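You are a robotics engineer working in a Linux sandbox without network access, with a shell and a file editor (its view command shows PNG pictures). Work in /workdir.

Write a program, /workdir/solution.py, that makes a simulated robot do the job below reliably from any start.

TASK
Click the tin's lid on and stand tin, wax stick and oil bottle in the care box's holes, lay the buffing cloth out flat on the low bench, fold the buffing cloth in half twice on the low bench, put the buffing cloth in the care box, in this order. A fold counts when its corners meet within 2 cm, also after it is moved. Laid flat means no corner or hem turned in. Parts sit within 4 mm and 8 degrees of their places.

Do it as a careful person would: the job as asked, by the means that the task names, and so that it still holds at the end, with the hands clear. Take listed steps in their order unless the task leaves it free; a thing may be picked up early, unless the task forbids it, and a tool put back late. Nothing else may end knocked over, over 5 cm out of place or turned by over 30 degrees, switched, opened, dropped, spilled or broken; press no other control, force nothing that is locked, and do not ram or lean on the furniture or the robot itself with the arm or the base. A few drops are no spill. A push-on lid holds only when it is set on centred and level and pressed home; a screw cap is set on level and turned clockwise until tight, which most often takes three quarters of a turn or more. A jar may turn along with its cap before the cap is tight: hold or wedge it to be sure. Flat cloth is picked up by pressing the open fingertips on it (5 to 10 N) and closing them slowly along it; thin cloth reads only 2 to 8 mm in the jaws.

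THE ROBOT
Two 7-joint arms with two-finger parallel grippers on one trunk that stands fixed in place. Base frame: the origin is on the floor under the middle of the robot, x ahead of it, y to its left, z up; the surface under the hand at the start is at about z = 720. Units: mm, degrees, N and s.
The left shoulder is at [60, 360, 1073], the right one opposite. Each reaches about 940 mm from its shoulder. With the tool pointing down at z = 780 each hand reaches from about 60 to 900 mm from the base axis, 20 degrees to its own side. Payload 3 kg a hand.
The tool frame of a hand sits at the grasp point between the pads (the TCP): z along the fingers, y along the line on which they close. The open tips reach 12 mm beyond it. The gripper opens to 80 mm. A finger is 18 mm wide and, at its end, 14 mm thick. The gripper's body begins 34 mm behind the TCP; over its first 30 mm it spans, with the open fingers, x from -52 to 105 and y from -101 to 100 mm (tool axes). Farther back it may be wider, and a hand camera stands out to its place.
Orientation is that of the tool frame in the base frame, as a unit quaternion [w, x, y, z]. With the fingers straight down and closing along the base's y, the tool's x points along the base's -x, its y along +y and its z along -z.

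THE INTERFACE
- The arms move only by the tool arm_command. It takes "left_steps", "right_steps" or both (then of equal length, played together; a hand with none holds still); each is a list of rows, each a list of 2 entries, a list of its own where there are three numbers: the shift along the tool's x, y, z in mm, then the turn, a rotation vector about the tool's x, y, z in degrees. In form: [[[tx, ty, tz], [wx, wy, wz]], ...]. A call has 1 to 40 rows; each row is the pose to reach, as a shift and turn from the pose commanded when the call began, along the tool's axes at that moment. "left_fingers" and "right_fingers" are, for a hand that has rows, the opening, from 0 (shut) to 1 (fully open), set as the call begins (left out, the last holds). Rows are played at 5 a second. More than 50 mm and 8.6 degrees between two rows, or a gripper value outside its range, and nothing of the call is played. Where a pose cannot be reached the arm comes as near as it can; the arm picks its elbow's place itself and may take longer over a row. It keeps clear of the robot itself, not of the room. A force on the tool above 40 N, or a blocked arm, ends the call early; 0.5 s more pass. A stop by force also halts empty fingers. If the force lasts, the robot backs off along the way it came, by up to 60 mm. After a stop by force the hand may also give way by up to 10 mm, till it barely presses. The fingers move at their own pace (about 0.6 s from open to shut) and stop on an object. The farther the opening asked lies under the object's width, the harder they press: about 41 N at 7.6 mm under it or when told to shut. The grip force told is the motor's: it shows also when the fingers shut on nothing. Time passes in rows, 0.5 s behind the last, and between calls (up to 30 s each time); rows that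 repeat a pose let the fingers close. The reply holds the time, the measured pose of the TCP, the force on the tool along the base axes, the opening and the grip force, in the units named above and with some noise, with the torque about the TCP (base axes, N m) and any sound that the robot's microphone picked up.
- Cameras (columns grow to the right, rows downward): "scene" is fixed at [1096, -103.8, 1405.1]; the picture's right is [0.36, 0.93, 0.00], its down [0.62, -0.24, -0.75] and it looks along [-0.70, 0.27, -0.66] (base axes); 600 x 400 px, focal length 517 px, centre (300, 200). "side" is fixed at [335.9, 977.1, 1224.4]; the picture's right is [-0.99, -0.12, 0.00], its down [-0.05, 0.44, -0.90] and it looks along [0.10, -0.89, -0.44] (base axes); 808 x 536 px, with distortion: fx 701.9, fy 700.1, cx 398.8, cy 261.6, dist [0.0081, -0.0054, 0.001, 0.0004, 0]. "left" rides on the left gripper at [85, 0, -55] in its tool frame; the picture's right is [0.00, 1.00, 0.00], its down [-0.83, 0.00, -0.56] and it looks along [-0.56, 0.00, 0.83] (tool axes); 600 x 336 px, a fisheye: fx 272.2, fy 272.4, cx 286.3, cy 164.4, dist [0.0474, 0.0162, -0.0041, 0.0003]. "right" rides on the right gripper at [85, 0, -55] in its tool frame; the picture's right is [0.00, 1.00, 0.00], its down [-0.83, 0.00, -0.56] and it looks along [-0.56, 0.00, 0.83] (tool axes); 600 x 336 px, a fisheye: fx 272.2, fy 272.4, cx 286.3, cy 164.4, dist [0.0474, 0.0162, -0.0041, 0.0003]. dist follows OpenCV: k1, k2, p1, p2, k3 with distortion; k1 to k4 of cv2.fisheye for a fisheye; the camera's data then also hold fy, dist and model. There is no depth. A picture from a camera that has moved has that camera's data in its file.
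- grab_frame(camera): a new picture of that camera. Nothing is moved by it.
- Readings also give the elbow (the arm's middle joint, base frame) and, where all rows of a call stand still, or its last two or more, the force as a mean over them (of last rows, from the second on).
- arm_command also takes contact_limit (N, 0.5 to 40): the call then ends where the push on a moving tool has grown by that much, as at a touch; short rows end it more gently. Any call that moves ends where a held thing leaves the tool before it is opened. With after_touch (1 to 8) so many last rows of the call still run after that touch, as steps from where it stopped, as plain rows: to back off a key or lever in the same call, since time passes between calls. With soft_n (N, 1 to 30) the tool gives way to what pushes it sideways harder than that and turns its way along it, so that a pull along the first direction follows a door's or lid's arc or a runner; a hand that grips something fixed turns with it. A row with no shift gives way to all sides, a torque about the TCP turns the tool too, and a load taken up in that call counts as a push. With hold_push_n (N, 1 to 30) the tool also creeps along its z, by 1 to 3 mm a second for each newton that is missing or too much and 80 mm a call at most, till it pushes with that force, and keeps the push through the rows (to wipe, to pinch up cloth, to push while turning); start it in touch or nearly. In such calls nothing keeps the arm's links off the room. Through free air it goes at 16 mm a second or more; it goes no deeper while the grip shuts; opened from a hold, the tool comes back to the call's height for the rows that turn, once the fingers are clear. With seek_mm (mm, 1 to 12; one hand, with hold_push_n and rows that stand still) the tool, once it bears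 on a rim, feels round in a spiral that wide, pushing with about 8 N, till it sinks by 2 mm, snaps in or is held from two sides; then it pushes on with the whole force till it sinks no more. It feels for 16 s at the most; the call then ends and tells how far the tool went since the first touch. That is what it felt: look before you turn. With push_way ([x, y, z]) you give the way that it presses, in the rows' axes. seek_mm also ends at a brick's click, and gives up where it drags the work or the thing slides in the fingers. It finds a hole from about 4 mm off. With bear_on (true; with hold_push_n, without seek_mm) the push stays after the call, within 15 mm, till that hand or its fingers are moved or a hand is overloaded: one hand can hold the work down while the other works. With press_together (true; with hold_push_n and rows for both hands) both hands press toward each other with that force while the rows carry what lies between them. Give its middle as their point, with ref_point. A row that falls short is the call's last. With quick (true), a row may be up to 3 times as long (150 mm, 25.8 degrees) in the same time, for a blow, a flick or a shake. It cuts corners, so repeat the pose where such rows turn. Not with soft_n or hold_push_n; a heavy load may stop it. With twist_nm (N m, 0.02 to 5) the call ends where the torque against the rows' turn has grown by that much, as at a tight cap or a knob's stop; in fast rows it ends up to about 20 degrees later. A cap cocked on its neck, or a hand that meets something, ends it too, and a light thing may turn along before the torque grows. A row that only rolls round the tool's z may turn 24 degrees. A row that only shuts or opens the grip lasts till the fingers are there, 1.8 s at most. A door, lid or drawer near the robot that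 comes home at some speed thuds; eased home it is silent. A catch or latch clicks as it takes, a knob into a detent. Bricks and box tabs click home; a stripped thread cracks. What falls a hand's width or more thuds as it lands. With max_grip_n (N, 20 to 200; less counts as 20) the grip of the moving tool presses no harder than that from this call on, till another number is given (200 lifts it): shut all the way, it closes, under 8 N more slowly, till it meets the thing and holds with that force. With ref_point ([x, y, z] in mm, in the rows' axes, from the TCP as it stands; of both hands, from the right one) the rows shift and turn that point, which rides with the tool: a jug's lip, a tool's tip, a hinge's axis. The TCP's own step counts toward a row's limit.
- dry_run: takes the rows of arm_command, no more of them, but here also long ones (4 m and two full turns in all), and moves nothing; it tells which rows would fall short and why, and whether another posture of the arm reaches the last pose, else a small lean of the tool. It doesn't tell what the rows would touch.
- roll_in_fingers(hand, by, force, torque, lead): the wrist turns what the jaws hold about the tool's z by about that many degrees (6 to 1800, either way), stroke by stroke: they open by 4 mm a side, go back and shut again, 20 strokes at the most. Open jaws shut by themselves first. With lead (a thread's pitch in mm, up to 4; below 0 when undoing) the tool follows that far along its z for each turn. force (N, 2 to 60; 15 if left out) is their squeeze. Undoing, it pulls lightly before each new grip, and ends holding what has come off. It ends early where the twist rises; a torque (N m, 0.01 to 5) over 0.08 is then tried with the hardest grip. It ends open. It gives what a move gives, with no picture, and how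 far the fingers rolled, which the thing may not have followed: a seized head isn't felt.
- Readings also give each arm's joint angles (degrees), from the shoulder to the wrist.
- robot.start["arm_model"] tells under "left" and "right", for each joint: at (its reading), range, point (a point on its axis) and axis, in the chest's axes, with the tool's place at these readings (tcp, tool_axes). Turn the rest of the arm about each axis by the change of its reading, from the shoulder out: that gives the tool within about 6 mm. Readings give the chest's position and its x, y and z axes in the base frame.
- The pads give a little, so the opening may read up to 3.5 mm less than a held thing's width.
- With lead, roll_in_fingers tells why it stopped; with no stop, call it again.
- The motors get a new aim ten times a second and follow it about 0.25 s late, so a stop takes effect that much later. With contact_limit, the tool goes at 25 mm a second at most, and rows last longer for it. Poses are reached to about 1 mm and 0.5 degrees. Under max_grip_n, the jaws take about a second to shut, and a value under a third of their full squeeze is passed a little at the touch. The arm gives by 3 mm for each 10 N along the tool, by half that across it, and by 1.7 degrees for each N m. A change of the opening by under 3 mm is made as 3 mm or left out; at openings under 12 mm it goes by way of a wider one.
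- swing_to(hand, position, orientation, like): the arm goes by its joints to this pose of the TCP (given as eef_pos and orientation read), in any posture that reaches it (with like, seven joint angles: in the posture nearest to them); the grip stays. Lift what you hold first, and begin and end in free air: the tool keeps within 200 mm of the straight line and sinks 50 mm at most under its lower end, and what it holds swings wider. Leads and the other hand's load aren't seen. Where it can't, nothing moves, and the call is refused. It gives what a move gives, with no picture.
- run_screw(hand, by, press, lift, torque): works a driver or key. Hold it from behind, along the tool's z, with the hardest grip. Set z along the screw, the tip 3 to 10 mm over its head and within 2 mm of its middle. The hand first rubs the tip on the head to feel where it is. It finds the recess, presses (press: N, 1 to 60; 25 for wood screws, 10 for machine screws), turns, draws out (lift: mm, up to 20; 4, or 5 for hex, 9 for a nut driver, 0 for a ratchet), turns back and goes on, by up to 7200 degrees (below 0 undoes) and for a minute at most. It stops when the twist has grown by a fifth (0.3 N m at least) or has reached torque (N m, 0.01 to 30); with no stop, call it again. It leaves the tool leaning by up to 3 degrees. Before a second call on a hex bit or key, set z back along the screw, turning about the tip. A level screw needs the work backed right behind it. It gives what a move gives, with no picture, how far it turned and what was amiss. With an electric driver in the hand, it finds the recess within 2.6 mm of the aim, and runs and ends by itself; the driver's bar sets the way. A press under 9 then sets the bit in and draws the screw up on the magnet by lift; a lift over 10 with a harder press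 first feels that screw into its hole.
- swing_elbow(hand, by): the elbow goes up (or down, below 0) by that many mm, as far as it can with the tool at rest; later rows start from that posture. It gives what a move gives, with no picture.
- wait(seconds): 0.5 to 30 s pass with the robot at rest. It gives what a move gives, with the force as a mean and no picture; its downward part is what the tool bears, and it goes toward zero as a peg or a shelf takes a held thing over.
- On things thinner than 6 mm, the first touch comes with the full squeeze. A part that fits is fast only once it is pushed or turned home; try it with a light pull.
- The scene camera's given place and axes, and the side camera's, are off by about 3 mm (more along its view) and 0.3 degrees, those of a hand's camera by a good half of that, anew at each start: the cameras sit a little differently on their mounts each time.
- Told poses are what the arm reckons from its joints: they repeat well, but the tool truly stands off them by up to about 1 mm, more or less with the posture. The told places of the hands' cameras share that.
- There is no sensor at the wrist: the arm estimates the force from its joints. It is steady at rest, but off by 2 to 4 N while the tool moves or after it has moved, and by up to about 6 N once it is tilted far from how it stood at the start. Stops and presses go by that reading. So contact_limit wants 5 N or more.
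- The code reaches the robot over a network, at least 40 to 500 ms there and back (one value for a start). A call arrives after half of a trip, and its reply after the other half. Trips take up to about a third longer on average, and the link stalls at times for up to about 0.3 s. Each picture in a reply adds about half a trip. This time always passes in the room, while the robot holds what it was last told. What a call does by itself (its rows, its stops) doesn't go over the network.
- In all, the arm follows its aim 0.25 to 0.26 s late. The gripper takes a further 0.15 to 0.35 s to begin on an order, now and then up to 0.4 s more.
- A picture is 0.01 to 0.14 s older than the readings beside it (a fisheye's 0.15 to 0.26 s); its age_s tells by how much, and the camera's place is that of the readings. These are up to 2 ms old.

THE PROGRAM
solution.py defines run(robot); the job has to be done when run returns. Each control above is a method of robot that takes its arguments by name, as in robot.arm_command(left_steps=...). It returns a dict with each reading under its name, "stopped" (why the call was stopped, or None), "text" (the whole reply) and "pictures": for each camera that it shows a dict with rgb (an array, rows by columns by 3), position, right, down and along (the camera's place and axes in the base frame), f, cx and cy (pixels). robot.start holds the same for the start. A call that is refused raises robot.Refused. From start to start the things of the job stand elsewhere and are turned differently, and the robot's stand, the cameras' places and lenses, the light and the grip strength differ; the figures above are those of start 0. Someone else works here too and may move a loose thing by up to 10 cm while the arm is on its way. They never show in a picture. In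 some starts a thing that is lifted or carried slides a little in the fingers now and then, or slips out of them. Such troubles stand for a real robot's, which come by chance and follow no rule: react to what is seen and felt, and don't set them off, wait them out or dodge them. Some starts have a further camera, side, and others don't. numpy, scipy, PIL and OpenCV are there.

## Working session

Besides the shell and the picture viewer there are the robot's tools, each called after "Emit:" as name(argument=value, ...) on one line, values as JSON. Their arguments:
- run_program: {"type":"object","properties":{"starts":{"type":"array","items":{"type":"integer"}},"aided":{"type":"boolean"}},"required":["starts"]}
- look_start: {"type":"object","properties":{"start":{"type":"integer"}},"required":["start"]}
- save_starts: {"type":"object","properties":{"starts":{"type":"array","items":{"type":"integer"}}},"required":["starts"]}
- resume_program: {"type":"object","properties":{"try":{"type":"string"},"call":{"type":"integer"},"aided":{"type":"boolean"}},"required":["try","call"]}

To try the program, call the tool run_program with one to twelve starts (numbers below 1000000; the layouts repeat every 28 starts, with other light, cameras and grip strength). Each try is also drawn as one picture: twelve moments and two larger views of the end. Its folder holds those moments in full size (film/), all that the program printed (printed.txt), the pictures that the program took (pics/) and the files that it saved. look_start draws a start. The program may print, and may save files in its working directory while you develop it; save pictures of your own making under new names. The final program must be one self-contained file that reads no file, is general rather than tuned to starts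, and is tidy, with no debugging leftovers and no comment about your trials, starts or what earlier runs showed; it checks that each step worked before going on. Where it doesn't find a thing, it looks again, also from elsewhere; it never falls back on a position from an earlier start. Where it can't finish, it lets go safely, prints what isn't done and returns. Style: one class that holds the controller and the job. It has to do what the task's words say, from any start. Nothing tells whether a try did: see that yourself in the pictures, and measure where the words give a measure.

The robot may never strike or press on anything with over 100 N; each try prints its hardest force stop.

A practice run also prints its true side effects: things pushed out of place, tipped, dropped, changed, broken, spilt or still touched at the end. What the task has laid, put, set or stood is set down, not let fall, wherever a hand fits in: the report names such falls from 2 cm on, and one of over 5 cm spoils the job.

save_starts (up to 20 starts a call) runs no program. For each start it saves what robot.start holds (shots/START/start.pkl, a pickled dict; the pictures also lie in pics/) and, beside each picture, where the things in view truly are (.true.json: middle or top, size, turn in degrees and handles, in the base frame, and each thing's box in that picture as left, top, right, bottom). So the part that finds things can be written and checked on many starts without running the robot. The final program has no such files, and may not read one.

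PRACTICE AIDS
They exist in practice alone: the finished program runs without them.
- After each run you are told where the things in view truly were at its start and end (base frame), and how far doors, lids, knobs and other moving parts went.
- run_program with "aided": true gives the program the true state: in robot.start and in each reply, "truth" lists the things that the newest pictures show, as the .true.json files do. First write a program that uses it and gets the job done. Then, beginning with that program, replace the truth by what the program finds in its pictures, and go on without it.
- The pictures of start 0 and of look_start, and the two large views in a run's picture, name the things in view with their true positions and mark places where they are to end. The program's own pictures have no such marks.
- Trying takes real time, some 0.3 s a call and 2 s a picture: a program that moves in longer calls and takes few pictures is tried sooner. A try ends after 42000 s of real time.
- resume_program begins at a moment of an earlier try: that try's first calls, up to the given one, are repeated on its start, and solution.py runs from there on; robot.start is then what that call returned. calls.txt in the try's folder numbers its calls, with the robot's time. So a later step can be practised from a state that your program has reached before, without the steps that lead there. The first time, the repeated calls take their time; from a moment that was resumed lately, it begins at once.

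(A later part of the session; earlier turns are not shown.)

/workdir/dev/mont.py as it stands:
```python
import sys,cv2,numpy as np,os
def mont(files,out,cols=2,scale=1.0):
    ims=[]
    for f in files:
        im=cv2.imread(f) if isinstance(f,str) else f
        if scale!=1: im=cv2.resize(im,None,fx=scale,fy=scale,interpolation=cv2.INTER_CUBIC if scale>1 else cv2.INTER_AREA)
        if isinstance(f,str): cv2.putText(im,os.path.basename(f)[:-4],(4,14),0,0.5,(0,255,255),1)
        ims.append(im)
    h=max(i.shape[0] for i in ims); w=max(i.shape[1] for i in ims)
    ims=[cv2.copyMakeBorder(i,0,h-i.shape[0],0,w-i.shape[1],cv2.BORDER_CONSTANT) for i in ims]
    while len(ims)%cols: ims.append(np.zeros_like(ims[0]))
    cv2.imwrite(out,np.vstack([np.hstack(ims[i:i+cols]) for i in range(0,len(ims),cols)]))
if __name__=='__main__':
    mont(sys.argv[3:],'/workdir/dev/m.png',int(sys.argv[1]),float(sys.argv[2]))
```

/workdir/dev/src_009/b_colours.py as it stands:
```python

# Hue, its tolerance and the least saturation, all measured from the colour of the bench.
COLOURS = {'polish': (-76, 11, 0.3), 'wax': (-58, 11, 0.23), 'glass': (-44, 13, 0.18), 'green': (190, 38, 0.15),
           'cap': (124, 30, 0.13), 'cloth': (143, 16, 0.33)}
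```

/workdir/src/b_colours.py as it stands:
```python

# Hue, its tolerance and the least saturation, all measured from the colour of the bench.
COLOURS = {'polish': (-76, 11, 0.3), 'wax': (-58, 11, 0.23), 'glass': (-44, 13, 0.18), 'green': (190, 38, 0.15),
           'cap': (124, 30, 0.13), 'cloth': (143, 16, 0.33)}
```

```bash
cd /workdir; cat src/d_see.py; cat dev/fake3.py dev/kin.py; wc -c src/b_colours.py
```

```text
def tint(rgb):
    """log(red / green) and log(blue / green) of each pixel."""
    logs = np.log(cv2.GaussianBlur(rgb.astype(np.float32), (0, 0), 0.6) + 6)
    return logs[..., [0, 2]] - logs[..., 1:2]


def bench_tint(picture):
    """The tint of the bench's wood in this camera: the commonest warm one among the light pixels on the bench."""
    pixels = project(picture, grid((350, -300), (900, 700), BENCH, 8))
    tints, light = sample(tint(picture['rgb']), pixels), sample(picture['rgb'], pixels).mean(2)
    seen = (light > 0) & (pixels[..., 1] < 220)
    tints = tints[seen & (light >= np.median(light[seen]))]
    warm = tints[tints[:, 0] - tints[:, 1] >= np.median(tints[:, 0] - tints[:, 1])]
    return np.median(warm, 0)


def prepare(picture, white, pose, opening, load=None):
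    """The picture with its tints, and with a mask of the pixels that the hand and its load do not cover."""
    clear = np.zeros(picture['rgb'].shape[:2], np.float32)
    clear[2:-25, 2:-2] = 1
    covers = [[(x, side * (opening / 2 + y), z) for x in (-10, 10)
               for y, z in ((0, 12), (13, 12), (0, -8), (28, -22), (28, -34), (12, -34))] for side in (-1, 1)]
    for points in covers + ([outside(load.name, load)] if load else []):
        hull = cv2.convexHull(project(picture, np.array(points) @ pose[1].T + pose[0]).round().astype(np.int32))
        cv2.fillConvexPoly(clear, hull, 0)
        cv2.polylines(clear, [hull], True, 0, 13)
    return dict(picture, clear=clear, tint=tint(picture['rgb']) - white)


def evidence(picture, colour):
    """From -1 (no) to 1 (yes) for each pixel: has it this colour? Greys are common, so they count for less."""
    if colour not in picture:
        u, v = picture['tint'][..., 0], picture['tint'][..., 1]
        if colour in ('grey', 'mirror'):
            doubt = np.clip(-0.5 * (u + 0.025), -0.012, 0.012) if colour == 'grey' else 0
            margin = np.minimum(0.24 - np.hypot(u + 0.07, v - 0.07), doubt)
        else:
            hue, tolerance, least = COLOURS[colour]
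            saturation = np.hypot(u, v)
            off = np.abs(wrap(np.degrees(np.arctan2(v, u)) - hue))
            margin = np.minimum(saturation - least, np.radians(tolerance - off) * saturation)
        picture[colour] = (np.clip(margin / 0.04, -1, 1) * picture['clear']).astype(np.float32)
    return picture[colour]


@lru_cache(maxsize=None)
def surface(name, step):
    """Points on a thing, about its middle, with their normals (as long as their areas) and colours."""
    points, normals, colours = [], [], []
    r0, z0 = 0, 0
    for r1, z1, colour in PROFILES[name]:
        rings = int(np.ceil(np.hypot(r1 - r0, z1 - z0) / step))
        for t in (np.arange(rings) + 0.5) / rings:
            r, z = r0 + t * (r1 - r0), z0 + t * (z1 - z0)
            count = 4 * int(np.ceil(r * 1.8 / step))
            for k in np.arange(count) + 0.5:
                if name == 'stick':
                    side, along = divmod(4 * k / count, 1)
                    out = heading(90 * side)
                    point, girth = r * (out + (2 * along - 1) * heading(90 * side + 90)), 8 * r
                else:
                    out = heading(360 * k / count)
                    point, girth = r * out, 2 * np.pi * r
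                points.append(point + (z - height(name) / 2) * UP)
                normals.append(((z1 - z0) * out + (r0 - r1) * UP) * girth / count / rings)
                colours.append(colour)
        r0, z0 = r1, z1
    return np.array(points, np.float32), np.array(normals, np.float32), np.array(colours)


def height(name):
    return PROFILES[name][-1][1]


def radius(name):
    return PROFILES[name][0][0]


def outside(name, pose, step=4):
    return surface(name, step)[0] @ pose.axes.T + pose.middle


def tilt(pose):
    return np.degrees(np.arccos(np.clip(pose.axes[2, 2], -1, 1)))


def terrain(box, points):
    """Height of the bench, the board or the box under these points."""
    x, y = np.moveaxis((points - box.middle) @ box.axes, -1, 0)[:2]
    z = np.where((abs(x) < 135) & (abs(y - 50) < 220), BOARD, BENCH)
    z = np.where((abs(x) < 120) & (abs(y) < 157.5), RIM, z)
    z = np.where((abs(x) < 112) & (abs(y + 37) < 112.5), FLOOR, z)
    z = np.where((abs(x) < 112) & (abs(y - 116) < 33.5), INSERT, z)
    for hole_x, hole_y, half in HOLES.values():
        z = np.where(np.hypot(x - hole_x, y - hole_y) < half + 5, FLOOR, z)
    return z


def squat(name):
    return height(name) < 2 * radius(name)


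def matcher(name, pictures, step, others=None, box=None, above=0):
    """A function that rates many poses of a thing at once: their scores, and those of a perfect match.
    What other things cover, or what is not above a height, does not count. With a box given, a pose must rest."""
    points, normals, colours = surface(name, step)
    kinds, kind = np.unique(colours, return_inverse=True)
    stacks = []
    for picture in pictures:
        most = np.ones_like(picture['clear'])
        for other, pose in (others or {}).items():
            hull = cv2.convexHull(project(picture, outside(other, pose)).round().astype(np.int32))
            cv2.fillConvexPoly(most, hull, -0.2)
            cv2.polylines(most, [hull], True, -0.2, 3)
        stacks.append(np.vstack([cv2.GaussianBlur(np.minimum(evidence(picture, k), most), (0, 0), 0.3 + 0.3 * step)
                                 for k in kinds]))

    def rate(middles, axes):
        axes = axes.astype(np.float32).transpose(0, 2, 1)
        where, facing = points @ axes + middles[:, None].astype(np.float32), normals @ axes
        facing *= where[..., 2:] > above
        score, best = 0, 0
        for picture, stack in zip(pictures, stacks):
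            rows, columns = picture['clear'].shape
            sight = picture['position'].astype(np.float32) - where
            distance = np.linalg.norm(picture['position'] - middles, axis=1, keepdims=True)
            area = np.maximum(np.einsum('ijk,ijk->ij', facing, sight), 0) * picture['f'] ** 2 / distance ** 3
            pixels = np.clip(project(picture, where), 0, (columns - 1, rows - 1)).astype(np.float32)
            best += (area * sample(picture['clear'], pixels)).sum(1)
            pixels[..., 1] += rows * kind
            score += (area * sample(stack, pixels)).sum(1)
        if box:
            gaps = np.sort(where[:, ::3, 2] - terrain(box, where[:, ::3]), axis=1)
            score -= 0.02 * best * (np.clip(gaps[:, 0] - 5, 0, 20) + np.clip(-gaps[:, gaps.shape[1] // 12] - 4, 0, 20))
        return score, best
    return rate


def climb(rate, middle, axes, spread, rounds=14, count=50):
    """The best pose nearby; spread gives the mm along and the degrees about x, y and z that are searched."""
    random = np.random.default_rng(0)
    mean, covariance = np.zeros(6), np.eye(6)
    for _ in range(rounds):
        tries = random.multivariate_normal(mean, covariance, count)
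        steps = tries * spread
        turns = Rotation.from_rotvec(steps[:, 3:], degrees=True).as_matrix()
        good = tries[np.argsort(-rate(middle + steps[:, :3], turns @ axes)[0])[:count // 5]]
        covariance = 0.4 * covariance + 0.6 * (good - mean).T @ (good - mean) / len(good)
        mean = good.mean(0)
    mean = mean * spread
    middle, axes = middle + mean[:3], Rotation.from_rotvec(mean[3:], degrees=True).as_matrix() @ axes
    score, best = (value[0] for value in rate(middle[None], axes[None]))
    return SimpleNamespace(middle=middle, axes=axes, score=score, match=score / max(best, 100))


def search(name, pictures, box, others):
    """Finds a thing, standing, leaning or lying, in pictures taken from two places or more."""
    plane = grid(box.middle - (230, 230, 0), box.middle + (400, 650, 0), BOARD + 15, 3)
    peaks = []
    for colour in TELLTALES[name]:
        for picture in pictures[:2]:
            heat = np.maximum(sample(evidence(picture, colour), project(picture, plane)), 0)
            heat = cv2.GaussianBlur(heat, (0, 0), 3)
            spots = np.argwhere((heat == cv2.dilate(heat, np.ones((13, 13)))) & (heat > 0.15))
            peaks += [plane[i, j] for i, j in sorted(spots, key=lambda s: -heat[s[0], s[1]])[:10]]
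    random = np.random.default_rng(0)
    rough, rate = matcher(name, pictures, 8, others, box), matcher(name, pictures, 4, others, box)
    found = []
    for lean in (0, 30, 90, 180) if squat(name) else (0, 90):
        guesses = []
        for peak in peaks:
            axes = Rotation.from_euler('ZY', [(a, lean) for a in random.uniform(0, 360, 150)], degrees=True).as_matrix()
            middles = peak + random.normal(0, 0.12 * height(name) + 6, (150, 3))
            middles[:, 2] = terrain(box, middles) + (radius(name) if lean == 90 else height(name) / 2)
            score = rough(middles, axes)[0]
            guesses.append((score.max(), middles[score.argmax()], axes[score.argmax()]))
        for _, middle, axes in sorted(guesses, key=lambda guess: -guess[0])[:3]:
            pose = climb(rate, middle, axes, (6, 6, 4, 12, 12, 20) if lean % 180 else (6, 6, 4, 0, 0, 20))
            if lean == 0 or (tilt(pose) > 15 if squat(name) else 50 < tilt(pose) < 130):
                found.append((pose.score * (1.15 if lean == 0 else 1), pose))
    return max(found, key=lambda entry: entry[0], default=(0, None))[1]


def shades(picture):
    """Two images: one is high on the wood round the holes and low in them, one is high on the tops of the walls."""
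    return np.moveaxis(picture['rgb'].astype(np.float32) @ np.array([[1, 0], [0, 0], [-0.7, 1]], np.float32), -1, 0)


def spot_box(picture):
    """The box's rough pose, by the thin light lines that the tops of its walls make; None if it is not to be seen."""
    plane = grid((50, -700), (1050, 600), RIM, 2.5)
    pixels = project(picture, plane)
    view = np.log(sample(shades(picture)[1], pixels) + 10)
    lines = np.tanh(4 * cv2.morphologyEx(view, cv2.MORPH_TOPHAT, np.ones((7, 7)))) * sample(picture['clear'], pixels)
    lines -= cv2.GaussianBlur(lines, (0, 0), 6)
    patch = grid((-200, -200), (200, 200), 0, 2.5)
    best = 0.12, None
    for yaw in range(-42, 43, 2):
        axes = turn(UP, yaw)
        x, y, _ = np.moveaxis(patch @ axes, -1, 0)
        walls = (abs(x) < 120) & (abs(y) < 157.5) & ((abs(x) > 112) | (abs(y) > 149.5) | (abs(y - 78.7) < 4))
        likeness = cv2.matchTemplate(lines, walls.astype(np.float32) / walls.sum().item(), cv2.TM_CCORR)
        i, j = np.unravel_index(likeness.argmax(), likeness.shape)
        if likeness[i, j] > best[0]:
            best = likeness[i, j], SimpleNamespace(middle=at(plane[i, j] + 200, 0), axes=axes)
    log('    spot %.2f' % best[0])  #D
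    return best[1]


def box_edges():
    """Points on the rims of the holes and on the edges of the walls' tops, with the ways to their light sides."""
    rims, walls = [], []
    for name, (x, y, half) in HOLES.items():
        for angle in np.arange(0, 360, 7.5) + 3.75:
            normal = heading(90 * round(angle / 90) if name == 'stick' else angle)
            rims.append(((x, y, INSERT) + half * heading(angle) / (heading(angle) @ normal), normal))
    for sign in (-1, 1):
        for edge in (-1, 1):
            walls += [((x, 116 + 37.3 * sign + 4 * edge, RIM), (0, -edge, 0)) for x in range(-105, 106, 7)]
            walls += [((116 * sign + 4 * edge, y, RIM), (-edge, 0, 0)) for y in (*range(88, 145, 3), *range(0, 70, 6))]
    return [np.array(edges, float).swapaxes(0, 1) for edges in (rims, walls)]


def fit_box(pictures, box):
    """Fits the box in close pictures. If they are several, taken with the hand turned differently, they also tell how
    far the camera sits off its told place. Gives the box's pose, that error and the contrast at the walls."""
    edges = box_edges()

    def contrasts(v, images, width):
        error, totals = np.append(v[3:], (0, 0)), np.zeros((2, 2))
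        for picture, pair in zip(pictures, images):
            for total, image, (points, normals) in zip(totals, pair, edges):
                sides = np.stack([points + width * normals, points - width * normals]) @ turn(UP, v[2]).T + at(v, 0)
                pixels = project(picture, sides - error[0] * picture['right'] - error[1] * picture['down'])
                (light, dark), seen = sample(image, pixels), sample(picture['clear'], pixels).min(0)
                total += seen @ np.tanh((light - dark) / 50), seen.sum()
        return totals[:, 0] / np.maximum(totals[:, 1], 60)

    v = np.array([*box.middle[:2], azimuth(box.axes[:, 0]), 0, 0][:5 if len(pictures) > 1 else 3])
    for width in (4, 2, 1.5):
        images = [[cv2.GaussianBlur(image, (0, 0), 0.6 * width) for image in shades(picture)] for picture in pictures]
        simplex = v + np.vstack([0 * v, np.eye(len(v)) * width / 2])
        v = minimize(lambda w: -contrasts(w, images, width) @ (1, 0.3), v, method='Nelder-Mead',
                     options={'initial_simplex': simplex, 'xatol': 0.03}).x
    return SimpleNamespace(middle=at(v, 0), axes=turn(UP, v[2])), v[3:], contrasts(v, images, 4)[1]
import sys,os; sys.path[:0]=['/workdir','/workdir/dev']
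import numpy as np, cv2, inspect
import fake2; from fake2 import S, NS
def poly(P):
    P=np.array([S.at(p,722) for p in P]); return np.vstack([np.linspace(a,b,int(np.linalg.norm(b-a)/2),endpoint=False) for a,b in zip(P,np.roll(P,-1,0))])
def install(f):
    bx,by=f.box.middle[:2]; f.cl=poly([(bx-70,by+400),(bx-90,by+520),(bx+50,by+560),(bx+90,by+380)])
    S.cloth_outline=lambda p,m,*a,**k:f.cl
    J=S.CareBoxJob
    if not hasattr(J,'o'): J.o={k:getattr(J,k) for k in ('let_go','picture','smooth')}
    def let_go(job,hands,*a_,**k):
        who=inspect.stack()[1].function; who=inspect.stack()[2].function if who=='lay_doubled' else who
        l,r=job.aim['left'][0][:2],job.aim['right'][0][:2]; X=np.array([1.,0]); Y=np.array([0,1.])
        if who=='take_next_corner': u=S.unit(l-r); f.cl=poly([r,l,r+240*u+240*np.array([u[1],-u[0]])])
        if who=='lay_outward': x=job.near_end(400)[0]+20; f.cl=poly([(x,r[1]-10),(x,r[1]+335),(r[0],r[1]+335),(r[0],r[1]-10)])
        if who=="lay_inward": a=r-(10,14); f.cl=poly([a,a+350*Y,a+320*X+350*Y,a+320*X])
        if who=='fold_once': a=r-(14,10); f.cl=poly([a,a+175*Y,a+175*Y+350*X,a+350*X])
        if who=='fold_again': a=r-(10,14); f.cl=poly([a,a+175*Y,a+175*X+175*Y,a+175*X])
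        if os.environ.get('VERB'): print('  ',who,(r-(bx,by)).round(),(l-(bx,by)).round())
        return J.o['let_go'](job,hands,*a_,**k)
    J.let_go=let_go
    def smooth(job,c):
        J.o['smooth'](job,c); a=job.aim['right'][0][:2]-(14,13); X=np.array([1.,0]); Y=np.array([0,1.]); f.cl=poly([a,a+350*Y,a+350*X+350*Y,a+350*X])
        if os.environ.get('VERB'): print('   smooth',(a-(bx,by)).round())
    J.smooth=smooth
    def picture(job,hand):
        p,a=job.pose(hand); return {'position':p+a@S.CAMERA_AT}
    J.picture=picture
    S.lowest_sight=lambda p:S.unit(f.c['left'][0]+(30,-20,-410)-p['position'])
if __name__=='__main__':
    os.chdir(os.environ.get('T','/workdir/dev/tmp'))
    for n in map(int,sys.argv[1:]):
        open('log.txt','w').close(); f=fake2.Fake(n); install(f); S.run(f); os.rename('log.txt',f'log{n}.txt')
        print(n,f.box.middle,'t %.0f'%f.t,{k:(o.middle-f.box.middle).round().astype(int).tolist() for k,o in f.obj.items()},'dry fails',open(f'log{n}.txt').read().count('FAIL'))
        os.system(f'grep -B1 -A0 ERROR log{n}.txt | cut -c1-200|head -8; grep -A12 FATAL log{n}.txt|head -14')
import numpy as np, pickle
from scipy.spatial.transform import Rotation as Rot
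d=pickle.load(open('/workdir/shots/0/start.pkl','rb'))
CH=np.array([0,0,1073.0])
DOWN = np.diag([-1.0, 1.0, -1.0])
def rz(d): return Rot.from_euler('z', d, degrees=True).as_matrix()
def ry(d): return Rot.from_euler('y', d, degrees=True).as_matrix()
def rx(d): return Rot.from_euler('x', d, degrees=True).as_matrix()
def rod(a,t):
    K=np.array([[0,-a[2],a[1]],[a[2],0,-a[0]],[-a[1],a[0],0]]); return np.eye(3)+np.sin(t)*K+(1-np.cos(t))*K@K
class Arm:
    def __init__(s,h):
        m=d['arm_model'][h]; s.q0=np.array(m['at']); s.lim=np.array(m['range']); s.P=np.array(m['point']); s.A=np.array(m['axis']); s.A/=np.linalg.norm(s.A,axis=1)[:,None]
        s.tcp=np.array(m['tcp']); s.R0=Rot.from_matrix(np.array(m['tool_axes']).T).as_matrix()
    def fk(s,q):
        R=np.eye(3); t=np.zeros(3); P=[];A=[]
        for i in range(7):
            p=R@s.P[i]+t; a=R@s.A[i]; P.append(p+CH);A.append(a)
            Q=rod(a,np.radians(q[i]-s.q0[i])); R=Q@R; t=Q@(t-p)+p
        return R@s.tcp+t+CH,R@s.R0,np.array(P),np.array(A)
    def ik(s,p,R,q,it=60,w=0.02):
        q=np.array(q,float)
        mid=s.lim.mean(1); half=(s.lim[:,1]-s.lim[:,0])/2
        for k in range(it):
            p0,R0,P,A=s.fk(q)
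            e=np.r_[p-p0,200*Rot.from_matrix(R@R0.T).as_rotvec()]
            if k>3 and np.linalg.norm(e)<0.1: break
            J=np.vstack([np.cross(A,p0-P).T,200*A.T])
            u=(q-mid)/half
            W=np.diag(np.clip(1-u**8,0.01,1))
            Ji=W@J.T@np.linalg.inv(J@W@J.T+100*np.eye(6))
            dq=Ji@e+(np.eye(7)-Ji@J)@(-w*u**5)*(k<it-15)
            dq*=min(1,0.2/max(np.abs(dq).max(),1e-9))
            q=np.clip(q+np.degrees(dq),s.lim[:,0],s.lim[:,1])
        p0,R0,P,A=s.fk(q)
        return q,np.linalg.norm(p-p0),np.degrees(Rot.from_matrix(R@R0.T).magnitude())
    def move(s,q,p,R,verbose=True,name=''):
        p=np.array(p,float); p0,R0,_,_=s.fk(q); rv=Rot.from_matrix(R0.T@R).as_rotvec()
        n=int(max(np.linalg.norm(p-p0)/40,np.degrees(np.linalg.norm(rv))/8))+1; worst=0; zmin=1e9
        for t in np.arange(1,n+1)/n:
            q,e,a=s.ik(p0+(p-p0)*t,R0@Rot.from_rotvec(rv*t).as_matrix(),q,it=25); worst=max(worst,e+a*3); zmin=min(zmin,s.fk(q)[2][3:,2].min())
        P=s.fk(q)[2]
        if verbose: print(name,'q',q.round().astype(int),'err %.1f %.1f worst %.1f'%(e,a,worst),'elbow',P[3].round(),'wrist',P[4].round(),'zmin %.0f'%zmin,'marg %.0f'%min((q-s.lim[:,0]).min(),(s.lim[:,1]-q).min()))
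        return q
def frame(z,x):
    z=np.array(z,float); z/=np.linalg.norm(z); x=np.array(x,float); x-=z*(x@z); x/=np.linalg.norm(x)
    return np.column_stack([x,np.cross(z,x),z])
L=Arm('left');Rr=Arm('right')
if __name__=='__main__':
    print(L.fk([4.8, 29.5, 1.3, 139.5, -3.4, 10.8, 9.4])[0], Rr.fk([49.4, 20.5, 5.3, 124.8, -3.3, 34.8, 57.1])[0])
    def hz(az,el=0): return [np.cos(np.radians(az))*np.cos(np.radians(el)),np.sin(np.radians(az))*np.cos(np.radians(el)),np.sin(np.radians(el))]
    for az in (30,45,60,90):
      for nm,x in (('camup',[0,0,1]),('camdown',[0,0,-1])):
        q=Rr.move(Rr.q0,[500,200,1000],frame(hz(az),x),name=f'R az{az} {nm}')
        q=Rr.move(q,[500,200,1450],frame(hz(az),x),name=f'   high')
    for az in (-10,-45,-60,-90):
      for nm,x in (('camup',[0,0,1]),('camdown',[0,0,-1])):
        q=L.move(L.q0,[600,100,1000],frame(hz(az),x),name=f'L az{az} {nm}')
265 src/b_colours.py
```

```bash
cd /workdir; cat dev/show.py dev/sheets.py dev/apex.py; ls runs | tail -20; for s in 112 113 117 118 120 121 122 123 125 126 129 133; do echo == $s; grep -E "sheet|ERROR|apex|FATAL|heap mode|folded|boxed" runs/014_start$s/log.txt | cut -c1-170; done
```

```text
import sys,pickle,glob,os; sys.path.insert(0,'/workdir/dev')
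import numpy as np,cv2
from base1 import ortho,project
from mont import mont
def th(d,name):
    for t in d['truth'] or []:
        if t['name']==name and 'centre' in t: return t
def top(f,res=1.6,z=722,half=290):
    d=pickle.load(open(f,'rb')); t=th(d,'buffing cloth'); c=np.array(t['centre'])
    x0,y0=c[0]-half,c[1]-half
    o=ortho(d['pic'],x0,x0+2*half,y0,y0+2*half,z,res)[:,:,::-1].copy()
    for k in t['own_corners']: cv2.circle(o,(int((k[1]-y0)/res),int((k[0]-x0)/res)),3,(0,0,255),-1)
    cv2.putText(o,f.split('/')[-2][4:]+' '+os.path.basename(f)[1:-4]+' %.2f'%t['lies_open'],(3,14),0,0.5,(0,255,255),1)
    return o
def raw(f):
    d=pickle.load(open(f,'rb')); t=th(d,'buffing cloth'); o=d['pic']['rgb'][:,:,::-1].copy()
    if t:
      for k in project(d['pic'],np.array(t['own_corners'])): cv2.circle(o,tuple(int(v) for v in np.clip(k,-999,999)),2,(0,0,255),-1)
    cv2.putText(o,f.split('/')[-2][4:]+' '+os.path.basename(f)[1:-4],(3,14),0,0.5,(0,255,255),1)
    return o
if __name__=='__main__':
    mode,cols,sc=sys.argv[1],int(sys.argv[2]),float(sys.argv[3])
    mont([top(f,sc) if mode=='top' else raw(f) for f in sys.argv[4:]],'/workdir/dev/m.png',cols,1 if mode=='top' else sc)
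import re,sys,glob,os
# prints picture files of the first overlook for each 'sheet area' line of a run dir, with the last action
def sheets(d):
    out=[];last=[];act=''
    for l in open(d+'/log.txt'):
        m=re.match(r'\s+#(\d+) picture left overlook',l)
        if m: last.append(int(m.group(1)))
        if 'sheet area' in l or 'folded' in l: out.append((f'{d}/p{last[-2]:03d}_overlook.pkl',l.strip()))
    return out
if __name__=='__main__':
    d=sys.argv[1]; idx=[int(i) for i in sys.argv[2:]]
    s=sheets(d); print(' '.join(s[i][0] for i in (idx or range(len(s)))))
import re,sys,glob,os
sys.path.insert(0,'/workdir/dev')
import show,cv2,numpy as np,pickle
from mont import mont
ims=[]
for d in sys.argv[3:]:
    L=open(d+'/log.txt').read().split('\n'); n=0
    for i,l in enumerate(L):
        m=re.match(r'\s+#(\d+) picture left take_next_corner',l)
        if m and n<int(os.environ.get('N',9)):
            n+=1
            f=f'{d}/p{int(m.group(1)):03d}_take_next_corner.pkl'; o=show.top(f,float(sys.argv[2]),half=260)
            rest=L[i:]; ap=next(x for x in rest if 'apex' in x); nx=next((x for x in rest if 'sheet area' in x),'')
            op=[re.search(r' op ([\d.]+)',x).group(1) for x in rest[:16] if ' l t=' in x and 'n=2  at' in x][:1]
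            cv2.putText(o,' '.join(ap.split()[-3:])+' op'+''.join(op)+' >'+nx[12:17],(3,o.shape[0]-6),0,0.45,(0,0,0),1); ims.append(o)
mont(ims,'/workdir/dev/m.png',int(sys.argv[1]),1)
011_start90
011_start91
011_start92
011_start93
011_start94
011_start95
012_start85
013_start89
014_start112
014_start113
014_start117
014_start118
014_start120
014_start121
014_start122
014_start123
014_start125
014_start126
014_start129
014_start133
== 112
  sheet area 0.21 [195. 156. 244.  81.] stray 42 [] TRUE open 0.22 top 788 sides [123, 105, 175, 110] diag [225, 80] z [1, 1, 1, 1]
    heap mode side
    apex [570. 390. 722.] from held 248 length 318
  sheet area 0.71 [350. 246. 351. 238.] stray 9 ['out'] TRUE open 0.69 top 737 sides [141, 343, 145, 349] diag [382, 367] z [1, 3, 3, 10]
  sheet area 0.94 [348. 317. 349. 339.] stray 12 ['in'] TRUE open 0.91 top 745 sides [339, 353, 318, 349] diag [490, 470] z [1, 6, 1, 1]
  sheet area 1.02 [352. 354. 352. 350.] stray 6 ['smooth'] TRUE open 0.99 top 727 sides [352, 352, 353, 350] diag [501, 494] z [1, 6, 1, 7]
   folded [174. 354. 172. 362.] stray 5 TRUE open 0.49 top 735 sides [9, 352, 9, 352] diag [353, 351] z [2, 1, 1, 8]
FATAL ^^^^^^^^^^^^
== 113
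  sheet area 0.21 [103. 180. 230. 163.] stray 43 [] TRUE open 0.22 top 794 sides [129, 130, 220, 126] diag [258, 138] z [5, 1, 1, 1]
    heap mode off
    apex [472. 390. 722.] from held 186 length 257
ERROR no neighbouring corner came out
  sheet area 0.20 [178.  34. 202. 158.] stray 35 ['drop'] TRUE open 0.20 top 779 sides [111, 35, 74, 87] diag [132, 41] z [1, 1, 1, 7]
    heap mode side
    apex [528. 458. 722.] from held 273 length 392
  sheet area 0.55 [340. 229. 338. 138.] stray 25 ['out'] TRUE open 0.55 top 752 sides [189, 344, 70, 328] diag [371, 336] z [4, 7, 15, 3]
ERROR stopped in row 3 (right hand): the force on the tool passed its limit at 40 N (the readings are from after the stop); the commanded pose is now the measured one
  sheet area 0.55 [340. 227. 340. 138.] stray 25 ['drop'] TRUE open 0.55 top 752 sides [189, 344, 70, 328] diag [371, 336] z [4, 7, 15, 3]
ERROR stopped in row 4 (right hand): the force on the tool passed its limit at 40 N (the readings are from after the stop); the commanded pose is now the measured one
  sheet area 0.55 [339. 226. 338. 140.] stray 25 ['drop'] TRUE open 0.55 top 752 sides [189, 344, 70, 328] diag [371, 336] z [4, 7, 15, 3]
  sheet area 0.66 [342. 241. 354. 195.] stray 18 ['out'] TRUE open 0.66 top 766 sides [162, 333, 171, 326] diag [379, 358] z [3, 4, 34, 6]
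FATAL .flatten()
== 117
  sheet area 0.19 [190.  59. 231. 160.] stray 31 [] TRUE open 0.19 top 790 sides [141, 100, 189, 142] diag [233, 101] z [1, 1, 3, 1]
    heap mode end
    apex [622. 345. 722.] from held 298 length 416
ERROR the cloth cannot be pinched
  sheet area 0.16 [ 61. 198. 108. 182.] stray 56 ['drop'] TRUE open 0.16 top 772 sides [135, 56, 76, 110] diag [184, 25] z [1, 1, 1, 1]
    heap mode side
    apex [454. 209. 722.] from held 91 length 319
ERROR no neighbouring corner came out
  sheet area 0.18 [190. 146. 160.  93.] stray 36 ['drop'] TRUE open 0.19 top 766 sides [80, 119, 70, 143] diag [148, 79] z [1, 1, 4, 16]
    heap mode off
ERROR the heap was missed
  sheet area 0.18 [154. 159.  95. 179.] stray 34 ['drop'] TRUE open 0.19 top 766 sides [83, 122, 64, 146] diag [154, 83] z [1, 1, 4, 11]
    heap mode end
    apex [458. 185. 722.] from held 71 length 216
ERROR no neighbouring corner came out
  sheet area 0.17 [101. 175. 102. 216.] stray 32 ['drop'] TRUE open 0.17 top 782 sides [108, 62, 90, 67] diag [121, 51] z [3, 1, 47, 1]
FATAL .flatten()
== 118
  sheet area 0.24 [277.  52. 269.  97.] stray 75 [] TRUE open 0.25 top 777 sides [139, 131, 214, 120] diag [263, 93] z [1, 1, 1, 1]
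    heap mode side
    apex [628. 379. 722.] from held 290 length 339
  sheet area 0.65 [286. 274. 350. 229.] stray 39 ['out'] TRUE open 0.64 top 756 sides [244, 339, 261, 230] diag [351, 399] z [7, 24, 12, 2]
  sheet area 0.77 [324. 269. 357. 270.] stray 25 ['in'] TRUE open 0.75 top 746 sides [250, 351, 245, 280] diag [371, 426] z [18, 1, 1, 9]
  sheet area 0.68 [327. 262. 320. 217.] stray 39 ['out'] TRUE open 0.66 top 766 sides [163, 326, 213, 282] diag [358, 354] z [25, 26, 1, 3]
ERROR stopped in row 4 (right hand): the force on the tool passed its limit at 40 N (the readings are from after the stop); the commanded pose is now the measured one
  sheet area 0.21 [137. 145. 142. 163.] stray 44 ['drop'] TRUE open 0.21 top 783 sides [139, 48, 63, 197] diag [184, 74] z [1, 1, 19, 2]
    heap mode off
ERROR an arm fell short
  sheet area 0.15 [153. 126. 180. 101.] stray 29 ['drop'] TRUE open 0.15 top 810 sides [110, 113, 103, 163] diag [216, 61] z [2, 3, 10, 1]
FATAL .flatten()
== 120
  sheet area 0.16 [218.  73. 218.  59.] stray 78 [] TRUE open 0.17 top 800 sides [124, 118, 200, 116] diag [242, 106] z [1, 1, 2, 1]
    heap mode off
    apex [495. 520. 722.] from held 290 length 337
  sheet area 0.66 [346. 230. 352. 218.] stray 6 ['out'] TRUE open 0.65 top 736 sides [183, 348, 179, 350] diag [398, 389] z [2, 8, 4, 1]
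  sheet area 0.98 [348. 330. 344. 336.] stray 9 ['in'] TRUE open 0.96 top 732 sides [333, 347, 341, 352] diag [490, 482] z [1, 1, 1, 1]
  sheet area 1.01 [354. 346. 346. 350.] stray 7 ['smooth'] TRUE open 1.00 top 726 sides [351, 349, 354, 357] diag [504, 494] z [2, 1, 1, 1]
FATAL fingers, **options)
== 121
  sheet area 0.26 [199. 170. 258. 101.] stray 44 [] TRUE open 0.26 top 783 sides [147, 112, 177, 127] diag [259, 86] z [1, 1, 1, 1]
    heap mode end
ERROR the heap was missed
  sheet area 0.28 [334.   6. 318.  99.] stray 100 ['drop'] TRUE open 0.29 top 766 sides [183, 125, 175, 191] diag [305, 81] z [9, 1, 1, 3]
    heap mode side
    apex [507. 520. 722.] from held 266 length 312
  sheet area 0.56 [351. 200. 354. 172.] stray 12 ['out'] TRUE open 0.56 top 752 sides [114, 342, 135, 347] diag [378, 354] z [1, 6, 4, 11]
  sheet area 0.94 [350. 332. 344. 326.] stray 9 ['in'] TRUE open 0.92 top 742 sides [329, 348, 335, 353] diag [479, 487] z [1, 2, 1, 5]
  sheet area 0.95 [346. 336. 344. 330.] stray 10 ['smooth'] TRUE open 0.92 top 741 sides [332, 348, 339, 349] diag [480, 488] z [1, 2, 1, 5]
  sheet area 1.01 [352. 352. 346. 348.] stray 5 ['smooth'] TRUE open 0.99 top 727 sides [353, 349, 354, 355] diag [500, 499] z [1, 2, 1, 4]
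   folded [174. 352. 174. 356.] stray 4 TRUE open 0.51 top 729 sides [2, 352, 6, 354] diag [352, 354] z [2, 1, 1, 6]
FATAL        ~~~~~~~~~^^^^^^^^^^^^^^^^^^^^^^^^^^^^^^^^^^^^^^^^^^^^^^^^^^^^^^^^^^^^^^^^^^^^^^^^^^^^^^^^^^^^^^^^^
== 122
  sheet area 0.25 [225.  91. 257. 146.] stray 34 [] TRUE open 0.25 top 775 sides [158, 99, 140, 140] diag [254, 83] z [7, 1, 1, 1]
    heap mode side
    apex [626. 348. 722.] from held 303 length 294
  sheet area 0.87 [349. 311. 348. 297.] stray 8 ['out'] TRUE open 0.85 top 739 sides [259, 346, 289, 351] diag [451, 435] z [1, 1, 1, 6]
ERROR stopped in row 4 (right hand): the force on the tool passed its limit at 40 N (the readings are from after the stop); the commanded pose is now the measured one
  sheet area 0.87 [349. 311. 348. 299.] stray 8 ['drop'] TRUE open 0.85 top 739 sides [259, 346, 289, 351] diag [451, 435] z [1, 1, 1, 6]
ERROR stopped in row 4 (right hand): the force on the tool passed its limit at 40 N (the readings are from after the stop); the commanded pose is now the measured one
  sheet area 0.87 [347. 313. 348. 297.] stray 9 ['drop'] TRUE open 0.85 top 739 sides [259, 346, 289, 351] diag [451, 435] z [1, 1, 1, 6]
  sheet area 0.92 [351. 319. 349. 319.] stray 4 ['smooth'] TRUE open 0.90 top 734 sides [294, 348, 297, 355] diag [459, 460] z [1, 1, 1, 6]
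  sheet area 0.92 [354. 319. 350. 318.] stray 5 ['smooth'] TRUE open 0.91 top 734 sides [293, 349, 297, 356] diag [459, 460] z [1, 1, 1, 6]
   folded [186. 346. 186. 356.] stray 6 TRUE open 0.54 top 730 sides [27, 350, 29, 352] diag [349, 355] z [3, 1, 1, 8]
   folded twice [160. 170. 174. 174.] stray 50 TRUE open 0.27 top 766 sides [127, 67, 80, 17] diag [76, 137] z [1, 1, 1, 7]
  == boxed TRUE open 0.29 top 811 sides [130, 36, 146, 30] diag [163, 112] z [24, 24, 25, 31]
== 123
  sheet area 0.18 [236.  61. 248.  76.] stray 81 [] TRUE open 0.19 top 810 sides [118, 134, 209, 110] diag [252, 103] z [9, 1, 1, 7]
    heap mode off
    apex [562. 335. 722.] from held 212 length 264
ERROR no neighbouring corner came out
  sheet area 0.14 [146. 139.  57. 172.] stray 22 ['drop'] TRUE open 0.15 top 807 sides [122, 104, 149, 152] diag [86, 46] z [24, 1, 1, 2]
    heap mode side
    apex [506. 309. 722.] from held 158 length 195
ERROR no neighbouring corner came out
  sheet area 0.18 [136. 144. 129. 156.] stray 27 ['drop'] TRUE open 0.17 top 792 sides [117, 105, 141, 95] diag [168, 152] z [5, 9, 51, 2]
    heap mode off
    apex [591. 337. 722.] from held 234 length 415
ERROR no neighbouring corner came out
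  sheet area 0.22 [134. 140. 143. 208.] stray 24 ['drop'] TRUE open 0.23 top 776 sides [133, 147, 110, 132] diag [31, 170] z [1, 1, 11, 3]
    heap mode side
    apex [574. 417. 722.] from held 285 length 325
  sheet area 0.87 [340. 321. 346. 314.] stray 17 ['out'] TRUE open 0.86 top 750 sides [312, 348, 290, 345] diag [464, 454] z [3, 1, 6, 3]
FATAL .flatten()
== 125
  sheet area 0.25 [270.  74. 276.  73.] stray 90 [] TRUE open 0.25 top 779 sides [129, 148, 165, 134] diag [275, 40] z [1, 1, 1, 3]
    heap mode end
ERROR an arm fell short
  sheet area 0.20 [ 89. 211. 101. 209.] stray 39 ['drop'] TRUE open 0.20 top 771 sides [162, 153, 142, 170] diag [180, 17] z [0, 2, 1, 5]
    heap mode side
    apex [580. 316. 722.] from held 213 length 340
ERROR no neighbouring corner came out
  sheet area 0.18 [104. 185. 121. 133.] stray 26 ['drop'] TRUE open 0.19 top 793 sides [34, 119, 81, 104] diag [119, 126] z [1, 4, 1, 1]
    heap mode off
    apex [574. 322. 722.] from held 212 length 214
ERROR no neighbouring corner came out
  sheet area 0.21 [142. 131. 159. 201.] stray 37 ['drop'] TRUE open 0.21 top 777 sides [150, 181, 74, 164] diag [91, 218] z [2, 1, 12, 4]
    heap mode end
ERROR the lowest corner of the cloth was not caught
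  sheet area 0.13 [142.  91. 129.  90.] stray 36 ['drop'] TRUE open 0.14 top 805 sides [62, 58, 72, 140] diag [70, 105] z [1, 1, 1, 18]
FATAL .flatten()
== 126
  sheet area 0.21 [220.  59. 245.  93.] stray 47 [] TRUE open 0.20 top 781 sides [152, 117, 203, 81] diag [264, 107] z [12, 1, 1, 53]
    heap mode side
    apex [498. 442. 722.] from held 244 length 331
  sheet area 0.76 [346. 256. 341. 269.] stray 20 ['out'] TRUE open 0.75 top 774 sides [250, 336, 241, 351] diag [424, 421] z [1, 3, 11, 4]
  sheet area 0.98 [346. 336. 348. 336.] stray 9 ['in'] TRUE open 0.97 top 731 sides [341, 351, 344, 351] diag [489, 492] z [1, 1, 1, 1]
  sheet area 1.00 [350. 350. 346. 346.] stray 6 ['smooth'] TRUE open 1.00 top 727 sides [352, 351, 354, 354] diag [497, 501] z [1, 1, 1, 2]
FATAL fingers, **options)
== 129
  sheet area 0.27 [203. 143. 291. 116.] stray 41 [] TRUE open 0.27 top 773 sides [122, 171, 277, 76] diag [283, 107] z [1, 1, 1, 1]
    heap mode off
    apex [686. 275. 722.] from held 305 length 404
  sheet area 0.76 [332. 294. 336. 255.] stray 15 ['out'] TRUE open 0.76 top 746 sides [339, 303, 339, 253] diag [447, 428] z [1, 7, 1, 10]
  sheet area 0.87 [345. 307. 350. 305.] stray 4 ['out'] TRUE open 0.87 top 735 sides [351, 273, 339, 277] diag [446, 435] z [4, 1, 3, 12]
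  sheet area 0.87 [347. 307. 349. 304.] stray 5 ['smooth'] TRUE open 0.88 top 735 sides [355, 273, 339, 277] diag [447, 438] z [1, 1, 3, 12]
  sheet area 0.87 [343. 305. 351. 304.] stray 6 ['smooth'] TRUE open 0.88 top 735 sides [357, 274, 340, 278] diag [449, 440] z [1, 1, 3, 12]
  sheet area 0.83 [337. 264. 356. 286.] stray 14 ['out'] TRUE open 0.84 top 747 sides [349, 229, 336, 239] diag [407, 423] z [3, 3, 1, 9]
  sheet area 0.79 [348. 274. 348. 272.] stray 6 ['out'] TRUE open 0.81 top 733 sides [354, 216, 342, 217] diag [413, 406] z [1, 3, 3, 13]
  sheet area 0.80 [362. 266. 350. 264.] stray 12 ['in'] TRUE open 0.78 top 749 sides [354, 238, 341, 243] diag [432, 413] z [1, 2, 14, 1]
  sheet area 0.53 [334. 172. 356. 181.] stray 10 ['out'] TRUE open 0.53 top 753 sides [337, 134, 338, 149] diag [366, 365] z [3, 3, 1, 11]
FATAL .flatten()
== 133
  sheet area 0.27 [184. 194. 262. 108.] stray 38 [] TRUE open 0.27 top 784 sides [103, 139, 217, 131] diag [241, 122] z [1, 1, 1, 1]
    heap mode end
    apex [663. 323. 722.] from held 282 length 410
  sheet area 0.74 [345. 266. 334. 232.] stray 20 ['out'] TRUE open 0.72 top 757 sides [250, 335, 179, 338] diag [409, 386] z [4, 16, 14, 1]
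  sheet area 0.78 [347. 278. 354. 249.] stray 17 ['out'] TRUE open 0.76 top 747 sides [208, 344, 210, 313] diag [405, 372] z [4, 3, 24, 3]
ERROR stopped in row 4 (right hand): the force on the tool passed its limit at 40 N (the readings are from after the stop); the commanded pose is now the measured one
  sheet area 0.21 [109. 174. 136. 166.] stray 43 ['drop'] TRUE open 0.22 top 795 sides [124, 55, 77, 99] diag [98, 121] z [1, 41, 1, 2]
    heap mode side
    apex [532. 250. 722.] from held 134 length 335
ERROR no neighbouring corner came out
FATAL .py", line 1109, in drop_cloth
```

```bash
cd /workdir; F=""; for s in 112 120 121 122 126 129 118 133; do F="$F $(python dev/sheets.py runs/014_start$s 1 2)"; done; python dev/show.py top 4 1.7 $F
```

```text
(no output)
```

View /workdir/dev/m.png

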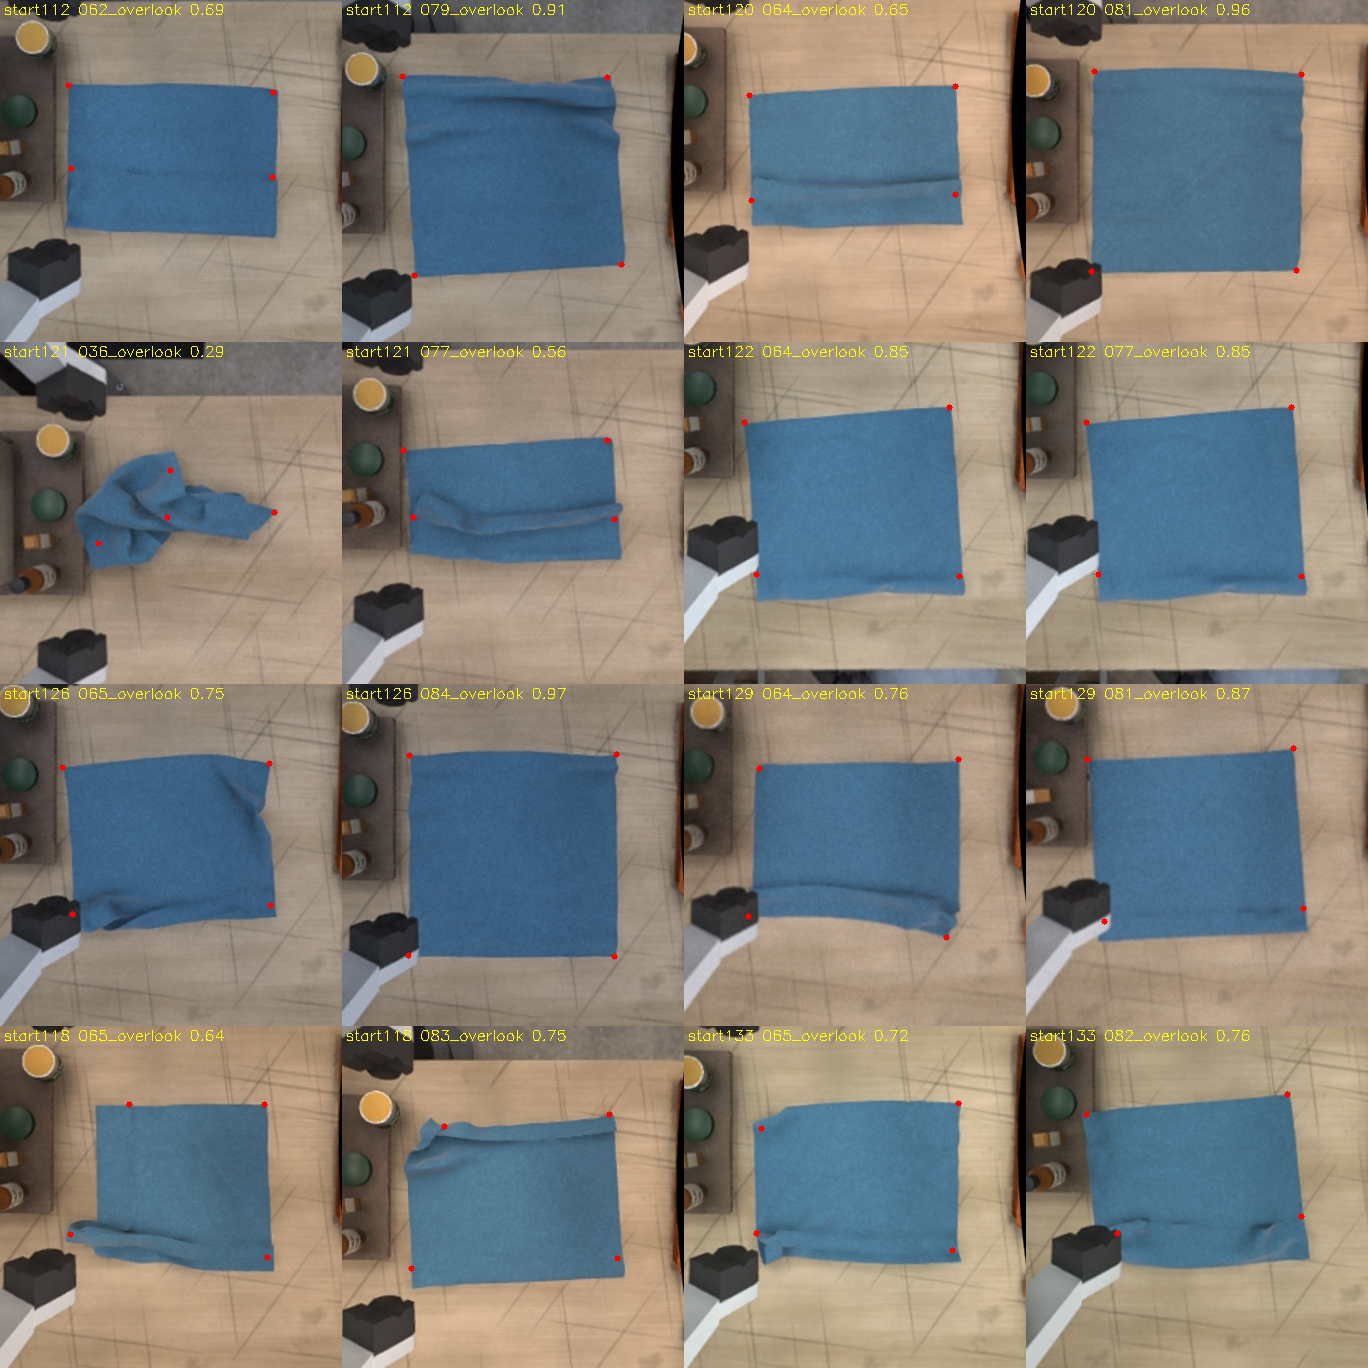

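```bash
cd /workdir; for s in 112 120 121 122 126 129 118 133 123 113; do echo == $s; awk '/span /{c++} c==1 && n<9 {n++; print}' runs/014_start$s/log.txt | grep -E " r t=|span" | cut -c1-90 | head -3; awk '/span /{c++} c==1 && /cloth \[/ && m<1 {m++; print}' runs/014_start$s/log.txt; done
```

```text
== 112
    span 316
  #55 r t=105.3 rt=642 n=4  at [ 352.  228. 1087.] err [-0.6 -0.4 -0.3] 0.2 F [-1. -0. -2.
  #56 r t=110.8 rt=681 n=25  at [652. 228. 759.] err [ 0.6 -0.3  2.1] 0.4 F [-2.  1. -1.] 
     cloth [[441, 211, 721], [582, 216, 723], [598, 559, 723], [453, 560, 730]] top 737.0 open 0.69
== 120
    span 332
  #57 r t=127.8 rt=803 n=4  at [ 306.  276. 1088.] err [0.7 0.3 1. ] 0.3 F [ 0. -1. -1.] o
  #58 r t=133.7 rt=844 n=25  at [600. 278. 757.] err [-1.   1.6 -0.2] 0.4 F [-1. -1.  0.] 
     cloth [[410, 628, 722], [593, 629, 728], [604, 281, 724], [425, 278, 721]] top 736.0 open 0.65
== 121
    span 310
  #71 r t=123.0 rt=675 n=4  at [ 305.  326. 1088.] err [-0.1  0.4  0.6] 0.4 F [ 0.  1. -2.
  #72 r t=128.5 rt=721 n=24  at [534. 330. 758.] err [-0.9  3.8  1. ] 0.8 F [3. 1. 0.] op 
     cloth [[421, 294, 721], [534, 311, 726], [538, 653, 724], [404, 640, 731]] top 752.0 open 0.56
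== 122
    span 329
  #57 r t=114.5 rt=653 n=4  at [ 366.  126. 1088.] err [-1.1  0.4  0.9] 0.2 F [-0.  2. -1.
  #58 r t=120.3 rt=691 n=25  at [739. 126. 759.] err [1.1 0.4 1.9] 0.4 F [ 1. -2.  1.] op 
     cloth [[496, 104, 721], [754, 125, 721], [758, 471, 721], [470, 454, 726]] top 739.0 open 0.85
== 126
    span 317
  #59 r t=111.2 rt=604 n=4  at [ 304.  226. 1086.] err [-1.5  0.3 -1.2] 0.7 F [-1.  0. -0.
  #60 r t=117.1 rt=645 n=25  at [656. 228. 758.] err [1.2 2.7 1.3] 1.0 F [ 1. -1.  1.] op 
     cloth [[424, 201, 721], [673, 218, 723], [658, 554, 731], [417, 552, 724]] top 774.0 open 0.75
== 129
    span 317
  #57 r t=108.3 rt=595 n=4  at [ 366.  127. 1087.] err [-0.7  1.   0.2] 0.3 F [-0.  1.  0.
  #58 r t=114.0 rt=636 n=25  at [737. 129. 758.] err [-0.4  2.9  0.6] 0.2 F [-0. -1.  0.] 
     cloth [[744, 118, 721], [779, 455, 727], [477, 476, 721], [492, 137, 730]] top 746.0 open 0.76
== 118
    span 311
  #58 r t=115.5 rt=692 n=4  at [ 355.  177. 1085.] err [ 0.   0.6 -2. ] 0.4 F [-1. -2.  1.
  #59 r t=121.2 rt=732 n=25  at [698. 178. 757.] err [-0.7  1.1  0.2] 0.5 F [ 2. -1.  0.] 
     cloth [[456, 269, 727], [677, 168, 744], [717, 504, 732], [456, 499, 722]] top 756.0 open 0.64
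== 133
    span 320
  #57 r t=103.2 rt=600 n=4  at [ 352.  180. 1088.] err [-0.3  1.7  1. ] 0.3 F [-0.  1.  0.
  #58 r t=108.8 rt=642 n=25  at [695. 180. 757.] err [-1.1  1.8  0.4] 0.2 F [ 1.  3. -1.] 
     cloth [[450, 526, 724], [700, 516, 736], [671, 182, 734], [493, 191, 721]] top 757.0 open 0.72
== 123
    span 314
  #187 r t=399.3 rt=2808 n=4  at [ 332.  178. 1086.] err [ 0.1  0.7 -0.7] 0.1 F [-1.  0.  
  #188 r t=405.2 rt=2844 n=25  at [698. 178. 757.] err [0.5 1.5 0. ] 0.1 F [ 1. -0.  0.] o
     cloth [[743, 524, 723], [431, 520, 721], [441, 172, 726], [731, 179, 723]] top 750.0 open 0.86
== 113
    span 328
  #97 r t=206.6 rt=1312 n=4  at [ 358.  225. 1087.] err [ 0.4 -1.5  0. ] 0.4 F [ 3.  1. -1
  #98 r t=212.4 rt=1357 n=25  at [655. 226. 759.] err [ 1.2 -0.2  1.8] 0.4 F [1. 2. 1.] op
     cloth [[472, 561, 724], [661, 566, 727], [627, 224, 735], [561, 245, 723]] top 752.0 open 0.55
```

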